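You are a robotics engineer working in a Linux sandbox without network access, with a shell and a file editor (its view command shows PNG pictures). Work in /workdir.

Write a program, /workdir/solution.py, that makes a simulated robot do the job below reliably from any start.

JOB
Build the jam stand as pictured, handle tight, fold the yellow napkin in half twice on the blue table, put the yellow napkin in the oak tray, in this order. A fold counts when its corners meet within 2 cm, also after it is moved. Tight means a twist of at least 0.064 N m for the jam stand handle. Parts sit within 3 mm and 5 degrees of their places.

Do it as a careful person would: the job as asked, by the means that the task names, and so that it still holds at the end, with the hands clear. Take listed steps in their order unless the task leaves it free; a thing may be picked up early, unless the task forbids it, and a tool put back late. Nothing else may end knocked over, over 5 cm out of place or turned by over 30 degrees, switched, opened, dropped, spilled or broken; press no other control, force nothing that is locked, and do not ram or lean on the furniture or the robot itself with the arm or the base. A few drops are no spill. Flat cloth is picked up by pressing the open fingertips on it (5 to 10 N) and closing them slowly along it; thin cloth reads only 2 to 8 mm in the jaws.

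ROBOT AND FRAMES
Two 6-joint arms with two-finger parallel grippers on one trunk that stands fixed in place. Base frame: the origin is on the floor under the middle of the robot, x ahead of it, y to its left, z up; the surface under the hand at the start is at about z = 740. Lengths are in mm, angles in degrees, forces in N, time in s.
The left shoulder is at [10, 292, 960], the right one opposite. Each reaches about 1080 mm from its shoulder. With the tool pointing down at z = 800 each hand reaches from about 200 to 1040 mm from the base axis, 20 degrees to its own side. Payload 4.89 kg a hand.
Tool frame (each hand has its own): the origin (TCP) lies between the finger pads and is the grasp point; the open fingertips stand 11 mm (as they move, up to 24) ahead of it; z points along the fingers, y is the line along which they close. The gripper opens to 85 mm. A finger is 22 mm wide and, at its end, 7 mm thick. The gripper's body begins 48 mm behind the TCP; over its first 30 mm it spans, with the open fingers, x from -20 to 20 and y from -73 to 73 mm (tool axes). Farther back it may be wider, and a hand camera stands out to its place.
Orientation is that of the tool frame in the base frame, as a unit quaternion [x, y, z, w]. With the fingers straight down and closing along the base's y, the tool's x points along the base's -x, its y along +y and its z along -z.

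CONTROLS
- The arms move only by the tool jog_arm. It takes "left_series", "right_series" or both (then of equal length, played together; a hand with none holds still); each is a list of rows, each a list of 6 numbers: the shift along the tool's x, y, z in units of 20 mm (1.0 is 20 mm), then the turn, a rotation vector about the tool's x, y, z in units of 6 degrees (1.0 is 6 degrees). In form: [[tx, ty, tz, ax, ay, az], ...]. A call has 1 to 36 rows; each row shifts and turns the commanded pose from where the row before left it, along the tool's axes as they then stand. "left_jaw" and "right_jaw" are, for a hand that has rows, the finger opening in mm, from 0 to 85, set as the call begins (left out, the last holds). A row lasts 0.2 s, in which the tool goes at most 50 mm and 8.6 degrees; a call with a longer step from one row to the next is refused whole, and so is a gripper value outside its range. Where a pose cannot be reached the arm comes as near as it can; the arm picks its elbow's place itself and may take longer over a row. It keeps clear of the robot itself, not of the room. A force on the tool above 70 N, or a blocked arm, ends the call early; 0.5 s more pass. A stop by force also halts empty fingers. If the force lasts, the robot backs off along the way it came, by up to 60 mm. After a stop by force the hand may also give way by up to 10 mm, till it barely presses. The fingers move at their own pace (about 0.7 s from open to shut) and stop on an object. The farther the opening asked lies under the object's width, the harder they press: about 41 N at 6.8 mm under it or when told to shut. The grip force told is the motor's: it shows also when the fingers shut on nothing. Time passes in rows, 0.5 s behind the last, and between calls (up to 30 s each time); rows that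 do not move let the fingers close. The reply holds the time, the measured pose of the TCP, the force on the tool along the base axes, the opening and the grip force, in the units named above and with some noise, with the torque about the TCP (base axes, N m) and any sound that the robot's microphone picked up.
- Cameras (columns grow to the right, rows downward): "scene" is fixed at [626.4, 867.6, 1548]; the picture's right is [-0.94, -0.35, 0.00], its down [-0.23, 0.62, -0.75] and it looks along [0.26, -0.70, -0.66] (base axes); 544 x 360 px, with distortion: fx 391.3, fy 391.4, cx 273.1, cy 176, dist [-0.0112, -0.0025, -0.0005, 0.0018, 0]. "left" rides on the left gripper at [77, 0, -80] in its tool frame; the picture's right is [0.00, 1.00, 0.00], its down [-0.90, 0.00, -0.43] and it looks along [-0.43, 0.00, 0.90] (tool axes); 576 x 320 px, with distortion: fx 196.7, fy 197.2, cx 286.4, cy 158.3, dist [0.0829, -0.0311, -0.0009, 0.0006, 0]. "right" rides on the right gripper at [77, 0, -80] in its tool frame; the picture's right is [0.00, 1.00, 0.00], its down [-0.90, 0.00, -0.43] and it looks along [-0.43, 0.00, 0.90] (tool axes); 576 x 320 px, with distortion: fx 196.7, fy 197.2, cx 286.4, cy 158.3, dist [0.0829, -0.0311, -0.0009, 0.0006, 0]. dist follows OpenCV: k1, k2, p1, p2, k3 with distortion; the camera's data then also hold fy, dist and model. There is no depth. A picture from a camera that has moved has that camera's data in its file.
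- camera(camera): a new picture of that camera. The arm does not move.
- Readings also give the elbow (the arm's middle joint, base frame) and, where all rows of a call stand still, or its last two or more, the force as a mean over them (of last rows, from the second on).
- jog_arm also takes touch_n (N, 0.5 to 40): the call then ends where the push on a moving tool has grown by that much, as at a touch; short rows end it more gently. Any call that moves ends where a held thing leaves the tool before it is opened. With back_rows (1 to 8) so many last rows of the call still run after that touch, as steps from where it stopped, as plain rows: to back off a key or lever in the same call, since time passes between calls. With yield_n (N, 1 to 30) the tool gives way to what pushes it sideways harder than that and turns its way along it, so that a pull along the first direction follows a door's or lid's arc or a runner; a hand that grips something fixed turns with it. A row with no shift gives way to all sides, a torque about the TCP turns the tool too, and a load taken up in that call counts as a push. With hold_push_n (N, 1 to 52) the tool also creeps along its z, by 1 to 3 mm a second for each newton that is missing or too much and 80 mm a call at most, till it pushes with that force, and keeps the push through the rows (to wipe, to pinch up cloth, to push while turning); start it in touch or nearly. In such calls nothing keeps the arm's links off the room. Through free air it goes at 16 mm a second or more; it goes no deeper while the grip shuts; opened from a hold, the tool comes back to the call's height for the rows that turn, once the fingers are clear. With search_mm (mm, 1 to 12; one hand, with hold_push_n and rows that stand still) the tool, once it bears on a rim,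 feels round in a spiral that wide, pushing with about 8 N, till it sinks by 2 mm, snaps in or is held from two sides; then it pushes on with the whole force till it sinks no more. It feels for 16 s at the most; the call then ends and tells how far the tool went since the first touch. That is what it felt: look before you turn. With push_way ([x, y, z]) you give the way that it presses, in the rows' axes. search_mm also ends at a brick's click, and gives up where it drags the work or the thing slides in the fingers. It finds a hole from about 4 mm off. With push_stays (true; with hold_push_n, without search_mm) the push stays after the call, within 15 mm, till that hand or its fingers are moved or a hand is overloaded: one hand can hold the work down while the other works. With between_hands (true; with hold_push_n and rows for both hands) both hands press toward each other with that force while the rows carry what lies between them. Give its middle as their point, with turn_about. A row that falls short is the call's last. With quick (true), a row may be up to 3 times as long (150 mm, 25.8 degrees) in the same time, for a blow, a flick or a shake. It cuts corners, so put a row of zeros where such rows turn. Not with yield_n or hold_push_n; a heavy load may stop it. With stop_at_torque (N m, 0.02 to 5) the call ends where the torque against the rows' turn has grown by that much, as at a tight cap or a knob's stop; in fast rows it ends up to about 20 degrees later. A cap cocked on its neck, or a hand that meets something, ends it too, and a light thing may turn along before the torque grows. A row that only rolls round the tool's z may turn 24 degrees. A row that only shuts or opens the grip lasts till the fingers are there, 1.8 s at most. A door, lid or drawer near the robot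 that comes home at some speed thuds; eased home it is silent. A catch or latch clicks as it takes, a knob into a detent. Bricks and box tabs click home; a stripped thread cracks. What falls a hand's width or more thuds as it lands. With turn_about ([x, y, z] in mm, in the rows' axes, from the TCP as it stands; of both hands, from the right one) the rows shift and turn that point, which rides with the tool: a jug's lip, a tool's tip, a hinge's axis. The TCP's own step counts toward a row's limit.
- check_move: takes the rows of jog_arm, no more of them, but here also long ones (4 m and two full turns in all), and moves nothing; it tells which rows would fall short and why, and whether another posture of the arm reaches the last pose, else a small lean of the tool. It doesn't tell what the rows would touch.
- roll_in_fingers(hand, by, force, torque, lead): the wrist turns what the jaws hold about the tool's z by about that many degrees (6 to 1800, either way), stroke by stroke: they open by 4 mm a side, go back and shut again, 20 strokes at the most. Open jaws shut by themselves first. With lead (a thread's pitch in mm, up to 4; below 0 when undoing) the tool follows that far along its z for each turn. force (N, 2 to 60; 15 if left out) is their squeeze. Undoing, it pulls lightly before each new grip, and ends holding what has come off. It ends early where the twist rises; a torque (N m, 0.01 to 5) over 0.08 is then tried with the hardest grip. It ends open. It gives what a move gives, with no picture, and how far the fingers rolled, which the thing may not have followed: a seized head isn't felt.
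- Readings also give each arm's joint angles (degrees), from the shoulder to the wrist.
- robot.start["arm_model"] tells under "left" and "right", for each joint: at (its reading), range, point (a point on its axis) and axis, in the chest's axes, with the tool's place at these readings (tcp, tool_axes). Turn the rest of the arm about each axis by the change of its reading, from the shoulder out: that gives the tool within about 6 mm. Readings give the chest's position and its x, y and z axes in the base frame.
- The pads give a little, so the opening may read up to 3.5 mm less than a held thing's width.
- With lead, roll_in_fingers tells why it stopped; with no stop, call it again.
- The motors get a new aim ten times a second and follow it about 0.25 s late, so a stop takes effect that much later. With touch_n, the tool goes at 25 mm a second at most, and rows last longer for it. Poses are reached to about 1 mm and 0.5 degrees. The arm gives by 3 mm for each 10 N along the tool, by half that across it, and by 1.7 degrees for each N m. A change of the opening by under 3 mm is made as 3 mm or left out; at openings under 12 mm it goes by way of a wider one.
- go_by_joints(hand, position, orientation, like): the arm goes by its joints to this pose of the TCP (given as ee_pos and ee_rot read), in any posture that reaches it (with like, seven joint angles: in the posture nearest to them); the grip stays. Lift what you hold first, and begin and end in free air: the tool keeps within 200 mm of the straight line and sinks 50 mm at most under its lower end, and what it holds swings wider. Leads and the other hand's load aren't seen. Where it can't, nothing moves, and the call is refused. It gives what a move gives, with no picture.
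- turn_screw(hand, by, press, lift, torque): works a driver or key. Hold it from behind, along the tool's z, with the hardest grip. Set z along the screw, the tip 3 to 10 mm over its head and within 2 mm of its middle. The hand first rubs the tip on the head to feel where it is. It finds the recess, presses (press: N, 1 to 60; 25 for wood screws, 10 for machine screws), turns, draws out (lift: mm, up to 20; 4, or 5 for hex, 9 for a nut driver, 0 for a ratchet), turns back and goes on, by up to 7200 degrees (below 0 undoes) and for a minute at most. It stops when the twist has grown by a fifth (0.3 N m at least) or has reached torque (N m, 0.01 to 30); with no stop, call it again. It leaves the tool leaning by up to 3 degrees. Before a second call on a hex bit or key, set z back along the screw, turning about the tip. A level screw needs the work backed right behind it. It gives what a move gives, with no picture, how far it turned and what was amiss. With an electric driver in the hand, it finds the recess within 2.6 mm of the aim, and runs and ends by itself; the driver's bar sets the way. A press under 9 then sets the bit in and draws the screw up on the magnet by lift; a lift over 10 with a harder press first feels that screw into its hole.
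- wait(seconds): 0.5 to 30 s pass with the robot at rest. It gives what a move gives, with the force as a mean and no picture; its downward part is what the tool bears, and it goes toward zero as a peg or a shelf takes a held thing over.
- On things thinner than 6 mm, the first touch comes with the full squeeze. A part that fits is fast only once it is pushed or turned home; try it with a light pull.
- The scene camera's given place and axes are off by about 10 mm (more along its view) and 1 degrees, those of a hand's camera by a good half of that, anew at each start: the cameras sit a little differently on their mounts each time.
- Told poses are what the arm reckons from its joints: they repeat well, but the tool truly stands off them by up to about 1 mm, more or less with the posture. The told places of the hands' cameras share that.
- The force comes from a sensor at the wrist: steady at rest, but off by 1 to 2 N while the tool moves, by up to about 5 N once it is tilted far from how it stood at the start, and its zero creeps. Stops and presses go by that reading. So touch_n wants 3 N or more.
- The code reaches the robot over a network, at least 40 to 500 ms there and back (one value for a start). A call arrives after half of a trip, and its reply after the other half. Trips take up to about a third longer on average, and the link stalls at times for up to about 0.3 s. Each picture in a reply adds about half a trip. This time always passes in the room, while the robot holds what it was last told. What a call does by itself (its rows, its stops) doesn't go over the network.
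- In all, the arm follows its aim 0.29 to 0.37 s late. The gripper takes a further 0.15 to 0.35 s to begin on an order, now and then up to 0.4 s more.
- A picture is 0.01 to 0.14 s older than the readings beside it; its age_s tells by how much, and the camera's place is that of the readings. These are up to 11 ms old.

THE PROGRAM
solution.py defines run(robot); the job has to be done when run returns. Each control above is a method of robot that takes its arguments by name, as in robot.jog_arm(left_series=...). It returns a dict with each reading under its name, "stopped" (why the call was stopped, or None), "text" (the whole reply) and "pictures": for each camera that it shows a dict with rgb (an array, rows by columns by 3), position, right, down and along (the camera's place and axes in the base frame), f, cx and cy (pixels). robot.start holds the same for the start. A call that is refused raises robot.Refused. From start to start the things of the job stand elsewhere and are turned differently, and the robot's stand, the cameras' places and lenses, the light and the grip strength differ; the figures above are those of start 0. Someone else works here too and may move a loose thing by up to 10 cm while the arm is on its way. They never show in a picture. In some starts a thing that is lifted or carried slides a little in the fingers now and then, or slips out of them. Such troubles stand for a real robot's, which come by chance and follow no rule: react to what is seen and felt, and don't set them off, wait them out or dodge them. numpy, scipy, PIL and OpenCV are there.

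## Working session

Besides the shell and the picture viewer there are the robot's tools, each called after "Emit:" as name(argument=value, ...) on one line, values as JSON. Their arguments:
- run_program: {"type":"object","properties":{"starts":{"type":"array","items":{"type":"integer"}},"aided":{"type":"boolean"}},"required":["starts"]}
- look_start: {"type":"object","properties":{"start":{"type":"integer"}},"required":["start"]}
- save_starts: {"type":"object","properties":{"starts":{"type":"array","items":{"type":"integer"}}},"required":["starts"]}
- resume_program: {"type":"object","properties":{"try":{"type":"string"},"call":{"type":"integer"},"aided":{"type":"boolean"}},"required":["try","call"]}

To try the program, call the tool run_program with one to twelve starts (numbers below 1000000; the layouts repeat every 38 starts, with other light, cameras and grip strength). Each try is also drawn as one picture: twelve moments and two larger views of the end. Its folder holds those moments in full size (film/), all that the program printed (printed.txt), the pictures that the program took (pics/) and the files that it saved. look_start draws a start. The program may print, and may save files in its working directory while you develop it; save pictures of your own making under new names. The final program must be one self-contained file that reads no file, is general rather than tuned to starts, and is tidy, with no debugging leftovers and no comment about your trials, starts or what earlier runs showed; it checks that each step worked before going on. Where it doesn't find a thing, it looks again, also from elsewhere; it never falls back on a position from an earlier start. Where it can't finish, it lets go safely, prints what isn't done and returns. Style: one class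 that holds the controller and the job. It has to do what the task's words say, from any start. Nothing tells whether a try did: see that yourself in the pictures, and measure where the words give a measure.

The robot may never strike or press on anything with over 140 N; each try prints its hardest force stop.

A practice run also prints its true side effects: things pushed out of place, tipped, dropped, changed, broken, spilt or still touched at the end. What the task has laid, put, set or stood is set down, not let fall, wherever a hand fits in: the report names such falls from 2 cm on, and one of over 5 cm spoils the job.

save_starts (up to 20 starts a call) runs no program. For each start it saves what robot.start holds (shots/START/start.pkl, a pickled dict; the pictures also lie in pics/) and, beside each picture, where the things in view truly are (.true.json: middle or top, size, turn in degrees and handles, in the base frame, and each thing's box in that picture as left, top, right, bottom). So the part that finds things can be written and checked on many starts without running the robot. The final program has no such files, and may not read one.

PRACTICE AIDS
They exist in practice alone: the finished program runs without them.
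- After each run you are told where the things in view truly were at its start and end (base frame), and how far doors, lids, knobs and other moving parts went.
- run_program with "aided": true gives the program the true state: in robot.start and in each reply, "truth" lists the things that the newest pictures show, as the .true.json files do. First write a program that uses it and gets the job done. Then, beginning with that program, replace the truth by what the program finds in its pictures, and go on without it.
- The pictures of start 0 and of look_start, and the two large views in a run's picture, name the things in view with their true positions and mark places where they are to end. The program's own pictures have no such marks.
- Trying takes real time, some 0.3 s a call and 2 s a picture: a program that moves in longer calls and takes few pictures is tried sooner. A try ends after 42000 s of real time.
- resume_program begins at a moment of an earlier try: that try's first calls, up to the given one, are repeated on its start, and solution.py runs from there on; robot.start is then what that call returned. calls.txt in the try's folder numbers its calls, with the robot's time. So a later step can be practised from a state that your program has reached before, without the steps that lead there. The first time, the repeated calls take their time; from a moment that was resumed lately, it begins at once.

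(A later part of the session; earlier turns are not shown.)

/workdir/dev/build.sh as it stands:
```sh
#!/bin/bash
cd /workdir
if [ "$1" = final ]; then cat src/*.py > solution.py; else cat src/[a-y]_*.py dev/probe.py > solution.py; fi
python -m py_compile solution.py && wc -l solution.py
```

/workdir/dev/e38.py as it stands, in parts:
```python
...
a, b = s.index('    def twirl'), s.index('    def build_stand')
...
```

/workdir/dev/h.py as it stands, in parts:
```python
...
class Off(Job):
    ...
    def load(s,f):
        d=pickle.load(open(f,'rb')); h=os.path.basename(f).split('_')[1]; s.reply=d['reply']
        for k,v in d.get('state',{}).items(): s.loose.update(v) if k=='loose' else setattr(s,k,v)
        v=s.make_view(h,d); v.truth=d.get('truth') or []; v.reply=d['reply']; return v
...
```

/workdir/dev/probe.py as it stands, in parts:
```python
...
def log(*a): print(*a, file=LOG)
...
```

```bash
cd /workdir/runs; grep -E "INJECT|HITCH|PLAN|FIT lying" 052_start2025/log.txt | sed 's/   */ /g' | cut -c1-170 | head -24; for s in 2024 2021 2022 2023 2017; do echo == $s; grep -E "INJECT|HITCH" 052_start$s/log.txt | cut -c1-110 | uniq -c | head -7; done
```

```text
 PLAN handle [ 953.1 -218.2 740. -90.2] True 0 0
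 FIT lying handle [ 952.1 -220.1 740. -90.5] moved [-1. -1.9 0. -0.3] sight 1.00 match 0.68 off [ 0.1 -0.1] yaw -5.5 z [728.0, 774.0] tilt 87
 PLAN handle [ 952.1 -220.1 740. -90.5] True 0 0
INJECT drop spoon after rows 23
HITCH Hitch('injected drop')
 PLAN spoon [ 767.1 -235.5 740. 33.9] True -16 16
 FIT lying spoon [ 772.1 -239.9 740. 45.6] moved [ 5. -4.4 -0. 11.7] sight 0.79 match 0.74 off [-0.9 -5.9] yaw 9.6 z [736.0, 778.0] tilt 104
 PLAN spoon [ 772.1 -239.9 740. 45.6] True 8 8
 FIT lying spoon [ 767.6 -235.8 740. 34.3] moved [ -4.5 4.1 -0. -11.3] sight 0.72 match 0.84 off [-5.4 -1.8] yaw -1.7 z [736.0, 778.0] tilt 104
 PLAN spoon [ 767.6 -235.8 740. 34.3] True -16 16
 FIT lying spoon [ 772.1 -240.1 740. 45.4] moved [ 4.5 -4.3 -0. 11. ] sight 0.80 match 0.75 off [-0.9 -6.1] yaw 9.4 z [736.0, 778.0] tilt 104
 PLAN spoon [ 772.1 -240.1 740. 45.4] True 10 10
HITCH Hitch('the spoon does not lie still')
 PLAN spoon [ 767.3 -235.4 740. 33.7] True -16 16
 FIT lying spoon [ 771.9 -239.9 740. 45.3] moved [ 4.6 -4.5 -0. 11.5] sight 0.80 match 0.77 off [-1.1 -5.9] yaw 9.3 z [736.0, 778.0] tilt 104
 PLAN spoon [ 771.9 -239.9 740. 45.3] True 10 10
 FIT lying spoon [ 767.5 -235.4 740. 33.7] moved [ -4.4 4.6 -0. -11.6] sight 0.71 match 0.86 off [-5.5 -1.4] yaw -2.3 z [736.0, 778.0] tilt 104
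 PLAN spoon [ 767.5 -235.4 740. 33.7] True -16 16
 FIT lying spoon [ 772.1 -240.1 740. 45.4] moved [ 4.6 -4.7 -0. 11.7] sight 0.79 match 0.78 off [-0.9 -6.1] yaw 9.4 z [736.0, 778.0] tilt 104
 PLAN spoon [ 772.1 -240.1 740. 45.4] True 10 10
HITCH Hitch('the spoon does not lie still')
 PLAN spoon [ 764.1 -230.9 740. 25.1] True -10 10
 FIT lying spoon [ 771.3 -239.4 740. 43.8] moved [ 7.2 -8.5 -0. 18.7] sight 0.79 match 0.76 off [-1.7 -5.4] yaw 7.8 z [736.0, 778.0] tilt 104
 PLAN spoon [ 771.3 -239.4 740. 43.8] True 10 10
== 2024
      1 INJECT drop spoon after rows 23
      1 HITCH Hitch('injected drop')
== 2021
      1 HITCH Hitch('stopped in row 6 (right hand): the held thing left the tool; the commanded pose is now the measur
      1 HITCH Hitch('stopped in row 9 (right hand): the held thing left the tool; the commanded pose is now the measur
      1 INJECT drop spoon after rows 8
      1 HITCH Hitch('injected drop')
      6 HITCH Hitch('not found: spoon')
== 2022
      1 HITCH Hitch('the raspberry is no longer where it was')
      1 INJECT drop spoon after rows 5
      1 HITCH Hitch('injected drop')
      6 HITCH Hitch('not found: spoon')
== 2023
      1 HITCH Hitch('the lid is not in the jaws')
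      1 INJECT drop spoon after rows 22
      1 HITCH Hitch('injected drop')
      1 HITCH Hitch('not found: spoon')
      1 HITCH Hitch('the spoon does not go into its seat')
      3 HITCH Hitch('a fallen spoon can not be brought into the far hole')
== 2017
      1 HITCH Hitch('stopped in row 7 (right hand): the held thing left the tool; the commanded pose is now the measur
      1 INJECT drop spoon after rows 18
      1 HITCH Hitch('injected drop')
      5 HITCH Hitch('not found: spoon')
```

```bash
cd /workdir/runs; python - <<'EOF'
import pickle,glob,numpy as np
from PIL import Image, ImageDraw
ims=[]
for s in (2025,2017,2021,2019,2018,2020):
    fs=sorted(glob.glob('052_start%d/p*survey*.pkl'%s))
    L=open('052_start%d/log.txt'%s).read().split('\n'); k=[i for i,l in enumerate(L) if 'injected drop' in l][0]
    c=[int(l.split()[0]) for l in L[k:] if 'LOOK' in l][0]
    f=[f for f in fs if int(f.split('/')[-1][1:4])>=c][0]; d=pickle.load(open(f,'rb'))
    print(s,[(t['centre'],t.get('tilt'),t['yaw']) for t in d['truth'] if t['name']=='jam spoon'])
    im=Image.fromarray(d['rgb'][:230,100:480]).resize((570,345),Image.BICUBIC); ImageDraw.Draw(im).text((3,3),str(s),fill=(255,255,0)); ims.append(np.array(im))
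Image.fromarray(np.vstack([np.hstack(ims[:3]),np.hstack(ims[3:])])).save('/tmp/a.png')
EOF
```

```text
2025 [([771.0, -235.0, 757.0], 104, 126.0), ([768.0, -414.0, 804.0], 0, -80.0)]
2017 [([715.0, -272.0, 804.0], 0, -89.0), ([733.0, -432.0, 768.0], 90, -151.0)]
2021 [([726.0, -277.0, 804.0], 1, -92.0), ([816.0, -435.0, 760.0], 110, -101.0)]
2019 [([719.0, -299.0, 804.0], 0, -85.0), ([675.0, -321.0, 820.0], 0, -88.0)]
2018 [([780.0, -377.0, 798.0], 0, -90.0), ([904.0, -455.0, 804.0], 0, -90.0)]
2020 [([729.0, -346.0, 798.0], 0, -90.0), ([843.0, -440.0, 804.0], 0, -95.0)]
```

View /tmp/a.png

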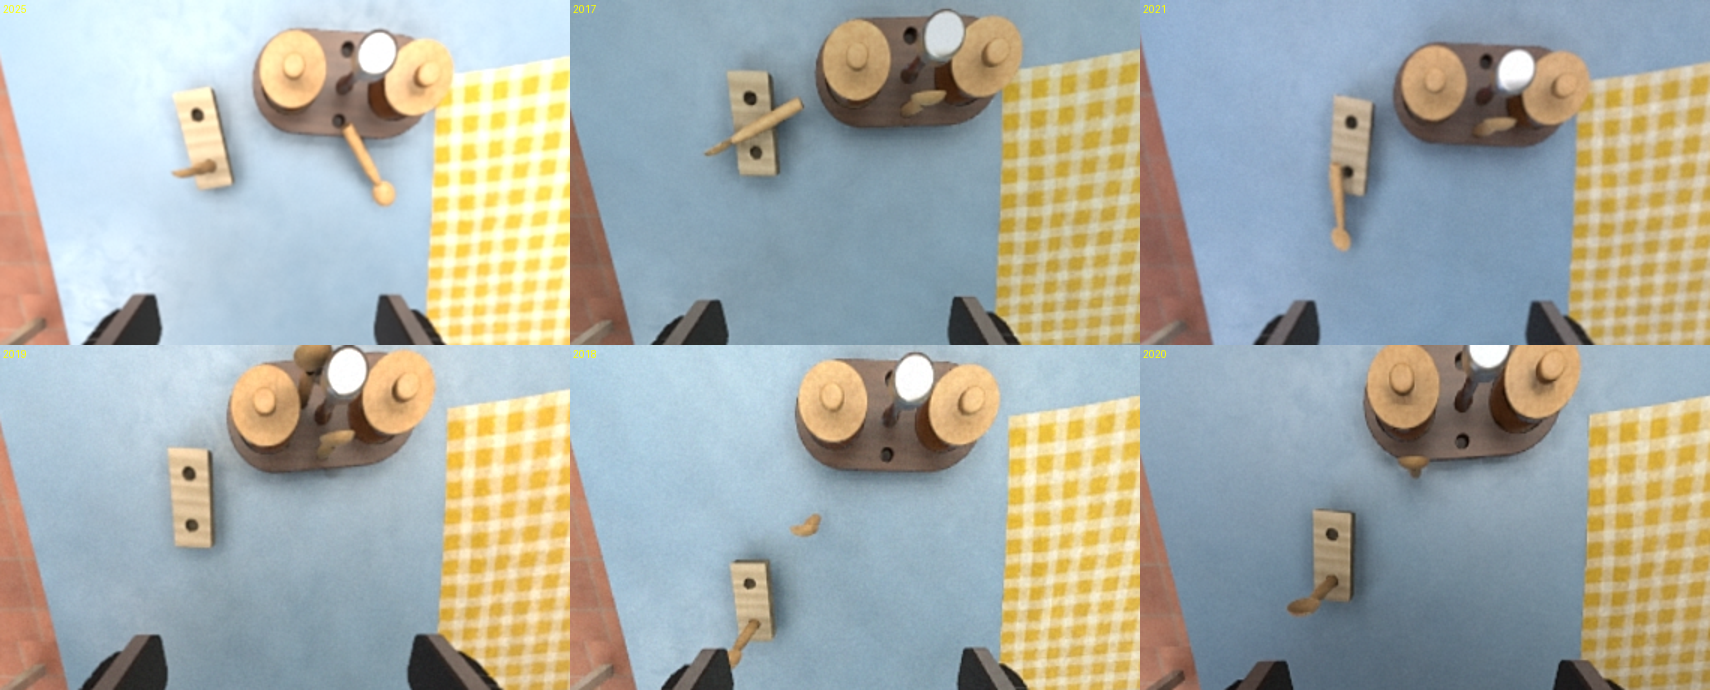

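```bash
cd /workdir; awk '/injected drop/{f=1} f' runs/052_start2023/log.txt | grep -E "HITCH|STANCE|TOUCH|FIT base|AT (lying )?spoon|grip<|SITS.*spoon.*True" | sed 's/   */ /g' | cut -c1-140 | awk '/TOUCH/{printf "%s ", $2; next} {print}' | head -24; python - <<'EOF'
import pickle,glob
last=None
for f in sorted(glob.glob('/workdir/runs/052_start2023/p*.pkl')):
    d=pickle.load(open(f,'rb')); t=[(t['centre'],t.get('tilt')) for t in d['truth'] if t['name']=='jam spoon']
    if int(f.split('/')[-1][1:4])>135 and t!=last and t: print(f.split('/')[-1],t); last=t
EOF
```

```text
HITCH Hitch('injected drop')
HITCH Hitch('not found: spoon')
 AT lying spoon [ 750.4 -348.7 740. -48.9] off [ 12.4 -26.7] yaw -24.9 z [754.0, 869.0] tilt 21
 STANCE ('block', (26, 0, 6)) 0.0 0.0
160 R 500.7 grip<take_standing<fit_part [887.5, -433.6, 852.9] F [-0.74, 0.3, 0.56] w 23.6 37.8 
 FIT base [ 687.3 -315.8 740. -0.6] moved [ 0.1 0.6 0. -0.1] sight 0.42 match 1.00 off [0.3 1.2] yaw 0.4 z [740.0, 771.0] tilt 0
14.4 14.3 14.6 14.4 14.1 14.4 14.3 14.0 14.1 14.0 14.3 13.8 14.1 13.9 14.1 14.0 14.0 13.7 HITCH Hitch('the spoon does not go into its seat')
13.6 13.5 13.5 13.5 13.5 13.4 13.9 13.5 13.6 13.4 13.5 13.4 13.4 13.6 13.4 13.3 13.4 13.5  AT lying spoon [ 767. -269. 740. 91.4] off [-0. -0.] yaw -0.6 z [738.0, 754.0] tilt 90
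 AT lying spoon [ 950.8 -464.3 740. 25.7] off [-6.2 -2.3] yaw -0.3 z [738.0, 754.0] tilt 90
HITCH Hitch('a fallen spoon can not be brought into the far hole')
 AT lying spoon [ 956. -461.6 740. 28.4] off [-1. 0.4] yaw 2.4 z [738.0, 754.0] tilt 90
 AT lying spoon [ 767.1 -268.5 740. 91.3] off [0.1 0.5] yaw -0.7 z [738.0, 754.0] tilt 90
HITCH Hitch('a fallen spoon can not be brought into the far hole')
 AT lying spoon [ 767.1 -269.2 740. 91.3] off [ 0.1 -0.2] yaw -0.7 z [738.0, 754.0] tilt 90
 AT lying spoon [ 952.9 -463. 740. 26.5] off [-4.1 -1. ] yaw 0.5 z [738.0, 754.0] tilt 90
HITCH Hitch('a fallen spoon can not be brought into the far hole')
p137_right_survey.pkl [([738.0, -322.0, 812.0], 21), ([887.0, -434.0, 804.0], 0)]
p163_right_confirm-bring-fit_part.pkl [([720.0, -295.0, 809.0], 24), ([719.0, -317.0, 843.0], 1)]
p241_right_survey.pkl [([767.0, -269.0, 746.0], 90), ([957.0, -462.0, 746.0], 90)]
```

```bash
cd /workdir && dev/build.sh final && diff solution.py /tmp/solution_051.py; wc -l solution.py; awk 'length>120' solution.py | wc -l; ls runs | tail -5
```

```text
1383 solution.py
953,956c953
<         """Carries the held part to above its seat, looks at the base again and gives the pose that seats it.
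< 
<         Where the close look fails, the base is looked for from above, and that view decides whether it has moved.
<         """
---
>         """Carries the held part to above its seat, looks at the base again and gives the pose that seats it."""
958,959c955
<         unmoved = False
<         for _ in range(3):
---
>         for _ in range(2):
964,965d959
<             if unmoved:
<                 return p, R
971d964
<                 unmoved = apart(self.loose['base'][0], base) < 3
1383 solution.py
0
052_start2022
052_start2023
052_start2024
052_start2025
052_start3047
```

```bash
cd /workdir && sed -n 1,420p solution.py
```

```text
"""Builds the jam stand, folds the napkin in half twice and lays it in the tray.

Lengths are in mm, angles in degrees, forces in N. The place of a thing is [x, y, z, yaw],
with z at its foot. The pose of a hand is (position of the TCP, rotation matrix).
"""
from contextlib import suppress
from types import SimpleNamespace

import cv2
import numpy as np
from scipy.ndimage import gaussian_filter, gaussian_filter1d
from scipy.optimize import least_squares
from scipy.spatial.transform import Rotation, Slerp

TABLE = 740.0
UP = np.array([0.0, 0.0, 1.0])
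DOWN = np.diag([-1.0, 1.0, -1.0])
CAMERA = np.array([77.0, 0.0, -80.0])
CAMERA_AXES = np.array([[0.0, 1.0, 0.0], [-0.9, 0.0, -0.43], [-0.43, 0.0, 0.9]])
HANDS = ('left', 'right')
SIDE = {'left': 1, 'right': -1}
STILL = [0.0] * 6
# How far the arm gives: for each N along the tool's axes, and for each N m.
GIVE, TWIST_GIVE = (0.15, 0.15, 0.3), 1.7


def turn_by(vector):
    return Rotation.from_rotvec(vector, degrees=True).as_matrix()


def spin(axis, angle):
    return turn_by(unit(axis) * angle)


def rx(angle):
    return spin((1, 0, 0), angle)


def ry(angle):
    return spin((0, 1, 0), angle)


def rz(angle):
    return spin((0, 0, 1), angle)


def unit(vector):
    return np.asarray(vector, float) / np.linalg.norm(vector, axis=-1, keepdims=True)


def apart(a, b):
    """Level distance between two points or places."""
    return np.hypot(a[0] - b[0], a[1] - b[1])


def askew(R, S):
    """Angle between two turns."""
    return np.degrees(Rotation.from_matrix(R.T @ S).magnitude())


def wrap(angle, period):
    return (angle + period / 2) % period - period / 2


def perched(place):
    """Whether a loose part stands on the stand and not on the table."""
    return place[2] > TABLE + 10


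def shifted(place, offset):
    """The place that lies at an offset in the axes of another one."""
    return np.r_[place[:3] + rz(place[3]) @ offset, place[3]]


def solid(*levels, straight=(0, 0)):
    """Corners of a convex body from (height, radius) levels, round or with straight sides."""
    return np.array([rz(90 * quarter + angle)[:, 0] * radius + (x * straight[0] / 2, y * straight[1] / 2, height)
                     for height, radius in levels
                     for quarter, (x, y) in enumerate(((1, 1), (-1, 1), (-1, -1), (1, -1)))
                     for angle in range(0, 91, 10)])


def shape(bodies, colour, contrast, level, period=0, face=None):
    """A thing to look for: its convex bodies, its colour, the contrast that shows its outline best, the
    height of its widest part, its symmetry in yaw and, if only one face stands out, the bodies of that face."""
    return SimpleNamespace(bodies=bodies, colour=colour, contrast=contrast, level=level, period=period,
                           face=face or bodies)


def lying(middle, slope, height, grip, width, pitch):
    """How a part lies: where its middle is from its foot, the slope and the height of its axis. And how it is
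    taken to be stood up: how far from its foot, its width there, and the angle between it and the fingers."""
    return SimpleNamespace(middle=middle, slope=slope, height=height, grip=grip, width=width, pitch=pitch)


def laid(bodies, name):
    """The bodies of a part that lies along x, with its middle at the origin and its foot toward -x."""
    part = LYING[name]
    return [(body - part.middle * UP) @ ry(90 - part.slope).T + part.height * UP for body in bodies]


# The parts and their number. The base is long in y, the spoon block in x.
PARTS = {'base': 1, 'block': 1, 'handle': 1, 'marmalade': 1, 'raspberry': 1, 'lid': 2, 'spoon': 2}
BASE_TOP, RECESS_FLOOR, HOLE_FLOOR, STUD, THREAD = 22, 13, 6, 9, 3
RECESS_AT, HOLE_AT, BLOCK_HOLE_AT, POT_HEIGHT, LID_PLUG, KNOB_AT = 53, 32, 26, 60, 6, 111
HANDLE = [solid((0, 8), (11, 8), (18, 5)), solid((18, 5), (93, 5)), solid((93, 5), (99, 14), (112, 14), (116, 9))]
OVAL = solid(*[(99 - 17 * np.cos(angle), 12.2 * np.sin(angle)) for angle in np.linspace(0, np.pi, 9)])
SPOON = [solid((0, 4.5), (45, 6), (64, 5.8), (84, 3.7)), np.c_[0.6 * np.maximum(OVAL[:, 0], 0) - 3.6, OVAL[:, 1:]]]
POT, JAM = [solid((0, 28), (POT_HEIGHT, 28))], [solid((4, 24), (44, 24))]
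LID = [solid((LID_PLUG, 28), (9, 28)), solid((0, 9), (27, 9), (29, 6))]

# The seats of the parts, those of the base in the order of the leaflet, and how deep they are.
SEATS = {'base': [('handle', (0, 0, BASE_TOP)),
                  ('marmalade', (0, RECESS_AT, RECESS_FLOOR)),
                  ('raspberry', (0, -RECESS_AT, RECESS_FLOOR)),
                  ('lid', (0, RECESS_AT, RECESS_FLOOR + POT_HEIGHT - LID_PLUG)),
                  ('lid', (0, -RECESS_AT, RECESS_FLOOR + POT_HEIGHT - LID_PLUG)),
                  ('spoon', (HOLE_AT, 0, HOLE_FLOOR)),
                  ('spoon', (-HOLE_AT, 0, HOLE_FLOOR))],
         'block': [('spoon', (-BLOCK_HOLE_AT, 0, HOLE_FLOOR)),
                   ('spoon', (BLOCK_HOLE_AT, 0, HOLE_FLOOR))]}
DEPTHS = {'handle': STUD - THREAD, 'marmalade': BASE_TOP - RECESS_FLOOR, 'raspberry': BASE_TOP - RECESS_FLOOR,
          'lid': LID_PLUG, 'spoon': BASE_TOP - HOLE_FLOOR}
# The heights at which parts stand that have missed their seats.
RIMS = {'marmalade': BASE_TOP, 'raspberry': BASE_TOP, 'lid': RECESS_FLOOR + POT_HEIGHT}

# How standing parts are taken: height of the grip, opening before it, width in the jaws.
GRIPS = {'marmalade': (57, 72, 56), 'raspberry': (57, 72, 56), 'lid': (39, 35, 17.6), 'spoon': (106, 40, 23.7)}
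LYING = {'handle': lying(58, 3.4, 11.3, 70, 9.7, 72), 'spoon': lying(58, 0, 6, 60, 11.7, 72),
         'marmalade': lying(24, 0, 28, 38, 56, 45), 'raspberry': lying(24, 0, 28, 38, 56, 45)}

SHAPES = {
    'base': shape([solid((2, 45), (4, 47), (19, 47), (BASE_TOP, 45), straight=(0, 92))], 'walnut', 'dark', 22, 180),
    'block': shape([solid((0, 1), (22, 1), straight=(98, 38))], 'ash', 'tint', 22, 180),
    'handle': shape(HANDLE, 'steel', 'odd', 112),
    'marmalade': shape(POT, 'marmalade', 'red glow', 44, face=[solid((44, 24))]),
    'raspberry': shape(POT, 'raspberry', 'red glow', 44, face=[solid((44, 24))]),
    'lid': shape(LID, 'beech', 'glow', 9),
    'spoon': shape(SPOON, 'beech', 'glow', 99, 180),
    'lying handle': shape(laid(HANDLE, 'handle'), 'steel', 'odd', 11, 360),
    'lying marmalade': shape(laid(POT, 'marmalade'), 'marmalade', 'red', 28, 360, laid(JAM, 'marmalade')),
    'lying raspberry': shape(laid(POT, 'raspberry'), 'raspberry', 'red', 28, 360, laid(JAM, 'raspberry')),
    'lying spoon': shape(laid(SPOON, 'spoon'), 'beech', 'tint', 6, 360),
    'tray': shape([solid((0, 18), (35, 22), straight=(216, 216))], 'oak', 'tint', 35, 90),
}
# The shapes in which each part may be found loose on the table.
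FORMS = {part: [part] * (part not in ('handle', 'spoon')) + ['lying ' + part] * (part in LYING) for part in PARTS}

# The napkin is pinched with this opening, so far inside its hem, which takes up so much of its length.
PINCH, PINCH_INSET, GATHER = 42, 9, 16
# Its corners are laid so far over the table's edge. There all layers are taken, so far from the hem and from the table.
OVERHANG, INSET, EDGE_GAP = 16, 15, 2.5

# Spots of the table over which the right hand looks for the parts.
LOOKOUTS = [(745, -340), (900, -400), (720, -500), (900, -200), (680, -200), (780, -40)]


class Job:
    """The controller of both arms and the job that they do."""

    class Hitch(Exception):
        """A step did not go as it should."""

    def __init__(self, robot):
        self.robot = robot
        self.reply = robot.start
        self.aim = {hand: self.pose(hand) for hand in HANDS}
        self.idle_wrench = {hand: self.wrench(hand) for hand in HANDS}
        self.mounting = {hand: np.zeros(6) for hand in HANDS}
        self.blue = {}
        self.loose = {form: [] for forms in FORMS.values() for form in forms}
        self.riders = {'base': [], 'block': list(SEATS['block'])}
        self.held = None
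        self.last_set = None
        self.tight = False
        self.napkin = None
        self.table_edge = None
        self.crest = None

    # ---- Seeing ----

    def look(self, hand):
        return self.make_view(hand, self.robot.camera(camera=hand)['pictures'][hand])

    def make_view(self, hand, picture):
        """A picture with its camera, the pixels not hidden by the fingers and its colour classes."""
        view = SimpleNamespace(
            rgb=picture['rgb'].astype(np.float32), lens=picture['dist'],
            focal=np.array([picture['f'], picture['fy']]), centre=np.array([picture['cx'], picture['cy']]),
            told=(np.array(picture['position']), np.array([picture[k] for k in ('right', 'down', 'along')]).T))
        self.mount(view, self.mounting[hand])
        view.free = ~self.cover(view, self.fingers(hand))
        self.classify(hand, view)
        return view

    def fingers(self, hand):
        """Convex bodies round the fingers of a hand as they now stand."""
        p, R = self.pose(hand)
        half, tip = self.width(hand) / 2, self.tip(self.width(hand))
        pad = [(14, half - 3, tip + 4), (14, half + 12, tip + 4), (16, half - 4, tip - 45), (16, half + 22, tip - 45)]
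        links = [(18, half - 4, tip - 38), (18, half + 26, tip - 30), (22, 0, -52), (22, half + 42, -42)]
        return [p + np.array([(edge * x, side * y, z) for x, y, z in corners for edge in (1, -1)]) @ R.T
                for corners in (pad, links) for side in (1, -1)]

    def classify(self, hand, view):
        """Sorts the pixels by their colour against that of the blue table, allowing for red lost by overexposure."""
        smooth = cv2.GaussianBlur(view.rgb, (0, 0), 0.7)
        logs, clipped = np.log(smooth + 8), smooth > 248
        tones = np.dstack([logs[..., 0] - logs[..., 2], logs[..., 0] - logs[..., 1], logs.mean(2)])
        view.blank = clipped[..., 0] & clipped[..., 2]
        if hand not in self.blue:
            found, seen = self.sample(view, tones, self.grid(view.eye, 450, TABLE, 8), view.free & ~clipped[..., 2])
            found = found[seen & (found[..., 0] > -0.7)]
            self.blue[hand] = np.median(found[found[:, 0] < np.percentile(found[:, 0], 8) + 0.12], 0)
        blue = self.blue[hand]
        warm, red, light = np.moveaxis(tones - blue, 2, 0)
        r, g, b = np.moveaxis((view.rgb + 8) * np.float32(np.exp([-blue[0], blue[1] - blue[0], 0])), 2, 0)
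        scale, tint = np.float32(np.exp(blue[2])), np.tanh(np.log(r / b) / 0.6)
        around = (np.float32(cv2.medianBlur(np.uint8(tint * 120 + 128), 61)) - 128) / 120
        view.contrasts = {'tint': tint, 'odd': np.tanh((tint - around) / 0.22), 'glow': (r - b) / scale,
                          'dark': -b / scale, 'red': np.log(r / g), 'red glow': (r - g) / scale}
        lost = clipped[..., 0] * np.maximum((warm - red) / 0.54 - warm, 0)
        plain, restored = self.colours(warm, red, light), self.colours(warm + lost, red + lost, light)
        view.colours = {name: np.float32(plain[name] | restored[name]) for name in plain}

    @staticmethod
    def colours(warm, red, light):
        """Masks of the materials, from the logs of red over blue, of red over green and of the brightness."""
        return {
            'table': abs(warm) < 0.25,
            'steel': (warm > 0.1) & (warm < 0.36) & (light > -0.6),
            'walnut': (warm > 0.36) & (warm < 1) & (red > 0.52 * warm) & (red < 0.8 * warm) & (light < 0.25),
            'marmalade': ((warm > 1.2) & (red > 0.55) & (red < 0.62 * warm)
                          | (warm > 0.5) & (red > 0.55 * warm) & (red < 0.8 * warm) & (light > 0.05)),
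            'raspberry': (warm > 0.3) & (red > 0.82 * warm),
            'beech': (warm > 0.62) & (warm < 1.02) & (abs(red - 0.46 * warm) < 0.045),
            'ash': (warm > 0.42) & (warm < 0.95) & (abs(red - 0.47 * warm) < 0.045),
            'oak': (warm > 0.72) & (warm < 1.3) & (abs(red - 0.435 * warm) < 0.055),
            'yellow': (warm > 0.8) & (red < 0.16 + 0.2 * warm),
            'cloth': (warm > 0.33) & (red < 0.16 + 0.2 * warm) & (light > -0.6)}

    @staticmethod
    def mount(view, error):
        """Places the camera of a view, given the shift and turn by which it is off its told place."""
        view.eye = view.told[0] + view.told[1] @ error[:3]
        view.axes = view.told[1] @ turn_by(error[3:])

    @staticmethod
    def project(view, points):
        """Pixels of points in the base frame; far outside the picture where they can't be in it."""
        local = (points - view.eye) @ view.axes
        x, y = np.moveaxis(local[..., :2] / np.maximum(local[..., 2:], 1), -1, 0)
        k1, k2, p1, p2, k3 = view.lens
        r = np.minimum(x * x + y * y, 2.8)
        gain = 1 + r * (k1 + r * (k2 + r * k3))
        bent = np.stack([x * gain + 2 * p1 * x * y + p2 * (r + 2 * x * x),
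                         y * gain + 2 * p2 * x * y + p1 * (r + 2 * y * y)], -1)
        return np.clip(bent * view.focal + view.centre, -9999, 9999).astype(np.float32)

    def cover(self, view, bodies):
        """The pixels that convex bodies cover."""
        mask = np.zeros(view.rgb.shape[:2], np.uint8)
        for body in bodies:
            cv2.fillConvexPoly(mask, cv2.convexHull(np.int32(self.project(view, body) * 8)), 1, shift=3)
        return mask > 0

    def sample(self, view, image, points, free=None):
        """Values of an image at a table of points, and which of these are in sight."""
        pixels = self.project(view, points)
        free = view.free if free is None else free
        return (cv2.remap(image, pixels, None, cv2.INTER_LINEAR, borderMode=cv2.BORDER_REPLICATE),
                cv2.remap(np.uint8(free), pixels, None, cv2.INTER_NEAREST) > 0)

    @staticmethod
    def grid(centre, half, z, step):
        steps = np.arange(-half, half + step / 2, step)
        x, y = np.meshgrid(centre[0] + steps, centre[1] + steps, indexing='ij')
        return np.dstack([x, y, np.full_like(x, z)])

    @staticmethod
    def placed(bodies, place):
        return [body @ rz(place[3]).T + place[:3] for body in bodies]

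    def outline(self, view, bodies):
        """Points all round the silhouettes of convex bodies, with their outward normals."""
        points, normals = [], []
        for body in bodies:
            local = (body - view.eye) @ view.axes
            flat = np.float32(local[:, :2] / local[:, 2:] * view.focal)
            hull = cv2.convexHull(flat, returnPoints=False)[:, 0]
            hull = np.r_[hull, hull[0]]
            run = np.r_[0, np.cumsum(np.linalg.norm(np.diff(flat[hull], axis=0), axis=1))]
            stops = np.arange(1, run[-1], max(2, run[-1] / 200))
            before, at, after = (np.transpose([np.interp(stops + d, run, c) for c in body[hull].T]) for d in (-1, 0, 1))
            normal = unit(np.cross(after - before, at - view.eye))
            points.append(at)
            normals.append(normal * np.sign(((at - body.mean(0)) * normal).sum(1))[:, None])
        return np.vstack(points), np.vstack(normals)

    def fit(self, view, name, guess, hidden=(), play=(20, 20, 0, 20), reach=7):
        """Moves a shape onto the edges in a view.

        hidden: bodies that may stand in front of it. play: how far each number of the guess may be off.
        Returns the place, the share of the outline that is in sight, and the share of that on an edge.
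        """
        kind, place, grow = SHAPES[name], np.array(guess, float), 0.0
        free = view.free & (cv2.dilate(np.uint8(self.cover(view, hidden)), np.ones((5, 5), np.uint8)) == 0)
        image = view.contrasts[kind.contrast]
        stiff = 4 / np.maximum(np.r_[np.multiply(play, (1, 1, 1, kind.period > 0)), 1], 1e-3) ** 2
        for span in (reach, reach / 2 + 1, 3, 2.5):
            bodies = self.placed(kind.face, place)
            if ((np.vstack(bodies) - view.eye) @ view.axes[:, 2]).min() < 20:
                return place, 0.0, 0.0
            points, normals = self.outline(view, bodies)
            pixel = np.linalg.norm(points - view.eye, axis=1).mean() / view.focal[0]
            margin, count = 10, int(4 * span / pixel) + 1
            offsets = np.arange(-count - margin, count + margin + 1) * pixel / 4 + grow
            values, seen = self.sample(view, image, points[:, None] + offsets[:, None] * normals[:, None], free)
            outer = self.sample(view, image, (points + 2 * pixel * normals)[None], ~self.cover(view, bodies))[1][0]
            inner = ~outer & self.sample(view, image, points[None], np.ones_like(free))[1][0]
            seen = seen.all(1) & outer
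            sight = seen.sum() / max((~inner).sum(), 1)
            if seen.sum() < 12:
                return place, 0.0, 0.0
            fall = -gaussian_filter1d(values[seen], 3, axis=1, order=1)[:, margin:-margin]
            best, sharp = fall.argmax(1), fall.max(1)
            real = (best > 0) & (best < 2 * count) & (sharp > max(0.25 * np.median(sharp), 0.006))
            if real.sum() < 10:
                return place, sight, 0.0
            off, normals, arms = offsets[margin + best[real]], normals[seen][real], points[seen][real] - place[:3]
            rates = np.c_[normals, np.radians(np.cross(arms, normals)[:, 2]), np.ones(len(off))]
            weights = np.ones(len(off))
            for k in range(8):
                change = np.linalg.solve(rates.T * weights @ rates + np.diag(stiff),
                                         rates.T * weights @ off - stiff * np.r_[place - guess, 0])
                miss = off - rates @ change
                weights = 1 / (1 + (miss / max(0.4 * pixel, span / 2 ** k)) ** 2)
            place, grow = place + change[:4], np.clip(change[4], -2, 2)
        return place, sight, (abs(miss + change[4] - grow) < max(0.8, 0.8 * pixel)).sum() / seen.sum()

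    def candidates(self, view, name, centre, reach, z=TABLE):
        """Rough places, with scores, where a patch of a thing's colour has its form."""
        kind = SHAPES[name]
        size = np.linalg.norm(np.vstack(kind.face)[:, :2], axis=1).max()
        step = max(2.0, size / 40)
        half = int((size + 12) / step) + 1
        points = self.grid(centre, reach + size, z + kind.level, step)
        own, seen = self.sample(view, view.colours[kind.colour], points)
        seen = np.float32(seen)
        rim = cv2.getStructuringElement(cv2.MORPH_ELLIPSE, (2 * int(max(10 / step, 3)) + 1,) * 2)
        yaws, scores = np.arange(0, max(kind.period, 1), 6), []

        def share(kernel):
            total, count = (cv2.filter2D(image, -1, kernel / kernel.sum(), borderType=cv2.BORDER_CONSTANT)
                            for image in (own * seen, seen))
            return total / np.maximum(count, 0.7)

        for yaw in yaws:
            inside = np.zeros((2 * half + 1,) * 2, np.uint8)
            for body in self.placed(kind.face, np.array([0, 0, 0, yaw])):
                cv2.fillConvexPoly(inside, cv2.convexHull(np.int32((body[:, 1::-1] / step + half) * 8)), 1, shift=3)
            scores.append(share(inside) - share(cv2.dilate(inside, rim) - inside))
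        score, turn, found = np.max(scores, 0), yaws[np.argmax(scores, 0)], []
        score[abs(points[..., :2] - centre[:2]).max(2) > reach] = 0
        while score.max() > 0.27 and len(found) < 4:
            at = np.unravel_index(score.argmax(), score.shape)
            found.append((np.r_[points[at], turn[at]] - [0, 0, kind.level, 0], score[at]))
            score[np.linalg.norm(points - points[at], axis=2) < min(1.5 * size, 60)] = 0
        return found

    def bowl(self, view, due, contrast):
        """The place of a spoon's bowl straight below the camera, or None if that is unclear.

        The two ends of its patch give its line, the bulge between them tells its back from its hollow.
        """
        points = self.grid(due, 30, due[2] + SHAPES['spoon'].level, 0.25)
        image = cv2.GaussianBlur(self.sample(view, view.contrasts[contrast], points)[0], (0, 0), 2)
        near = np.linalg.norm(points[..., :2] - due[:2], axis=2) < 14
        peak, found = np.unravel_index((cv2.GaussianBlur(image, (0, 0), 8) * near).argmax(), image.shape), []
        for level in np.linspace(np.median(image[near]), image[peak], 30, endpoint=False):
            labels = cv2.connectedComponents(np.uint8(image >= level))[1]
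            patch = points[labels == labels[peak]][:, :2]
            across, along = (patch @ np.linalg.eigh(np.cov(patch.T, bias=True))[1]).T
            ends = along.min(), along.max()
            if 21 < np.ptp(along) < 28 and np.ptp(across) < 16:
                a, b = (patch[abs(along - end) < 6].mean(0) for end in ends)
                yaw = due[3] + wrap(np.degrees(np.arctan2(a[0] - b[0], b[1] - a[1])) - due[3], 180)
                bulge = patch.mean(0) - np.mean([patch[abs(along - end) < 3].mean(0) for end in ends], 0)
                found.append(np.r_[(a + b) / 2, due[2], yaw + 180 * (bulge @ rz(yaw)[:2, 0] < -0.25)])
        return found[len(found) // 2] if found else None

    def from_above(self, views, colour, points):
        """For points on a level, the share of the views that see a colour there, and how many see them."""
        votes, count = np.zeros((2,) + points.shape[:2])
        for view in views:
            values, seen = self.sample(view, view.colours[colour], points, view.free & ~view.blank)
            seen &= np.linalg.norm(points - view.eye, axis=2) < 2.2 * (view.eye[2] - points[..., 2])
            votes += values * seen
            count += seen
        return votes / np.maximum(count, 1), count

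    def cloth(self, views, centre, z=TABLE + 2):
        """The napkin as it lies: the points that it covers, the rectangle round them, and if it is all in sight."""
        points = self.grid(centre, 420, z, 1.5)
        share, count = self.from_above(views, 'cloth', points)
        mask = np.uint8((share > 0.5) & (points[..., 0] > (self.table_edge or 0)))
        narrow, wide = (cv2.morphologyEx(mask, cv2.MORPH_CLOSE, np.ones((size, size), np.uint8)) for size in (3, 17))
        mask = narrow | wide & (cv2.dilate(np.uint8(count == 0), np.ones((5, 5), np.uint8)))
        labels = cv2.connectedComponents(cv2.morphologyEx(mask, cv2.MORPH_OPEN, np.ones((5, 5), np.uint8)))[1]
        yellow = np.bincount(labels.ravel(), (self.from_above(views, 'yellow', points)[0] * (labels > 0)).ravel())
        if yellow.max() < 300:
            return None
        mask = labels == yellow.argmax()
        border = (cv2.dilate(np.uint8(mask), np.ones((5, 5), np.uint8)) > 0) & ~mask
        covered = points[mask][:, :2]
        yaws = wrap(cv2.minAreaRect(np.float32(covered))[2], 90) + np.arange(-1, 1, 0.1)
        boxes = [(yaw, *np.percentile(covered @ rz(yaw)[:2, :2], [0.2, 99.8], axis=0)) for yaw in yaws]
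        yaw, low, high = min(boxes, key=lambda box: (box[2] - box[1]).sum())
        return SimpleNamespace(points=covered, centre=rz(yaw) @ np.r_[(low + high) / 2, z], yaw=yaw,
                               size=(high - low) / 0.996, whole=(count[border] > 0).mean() > 0.97)
```

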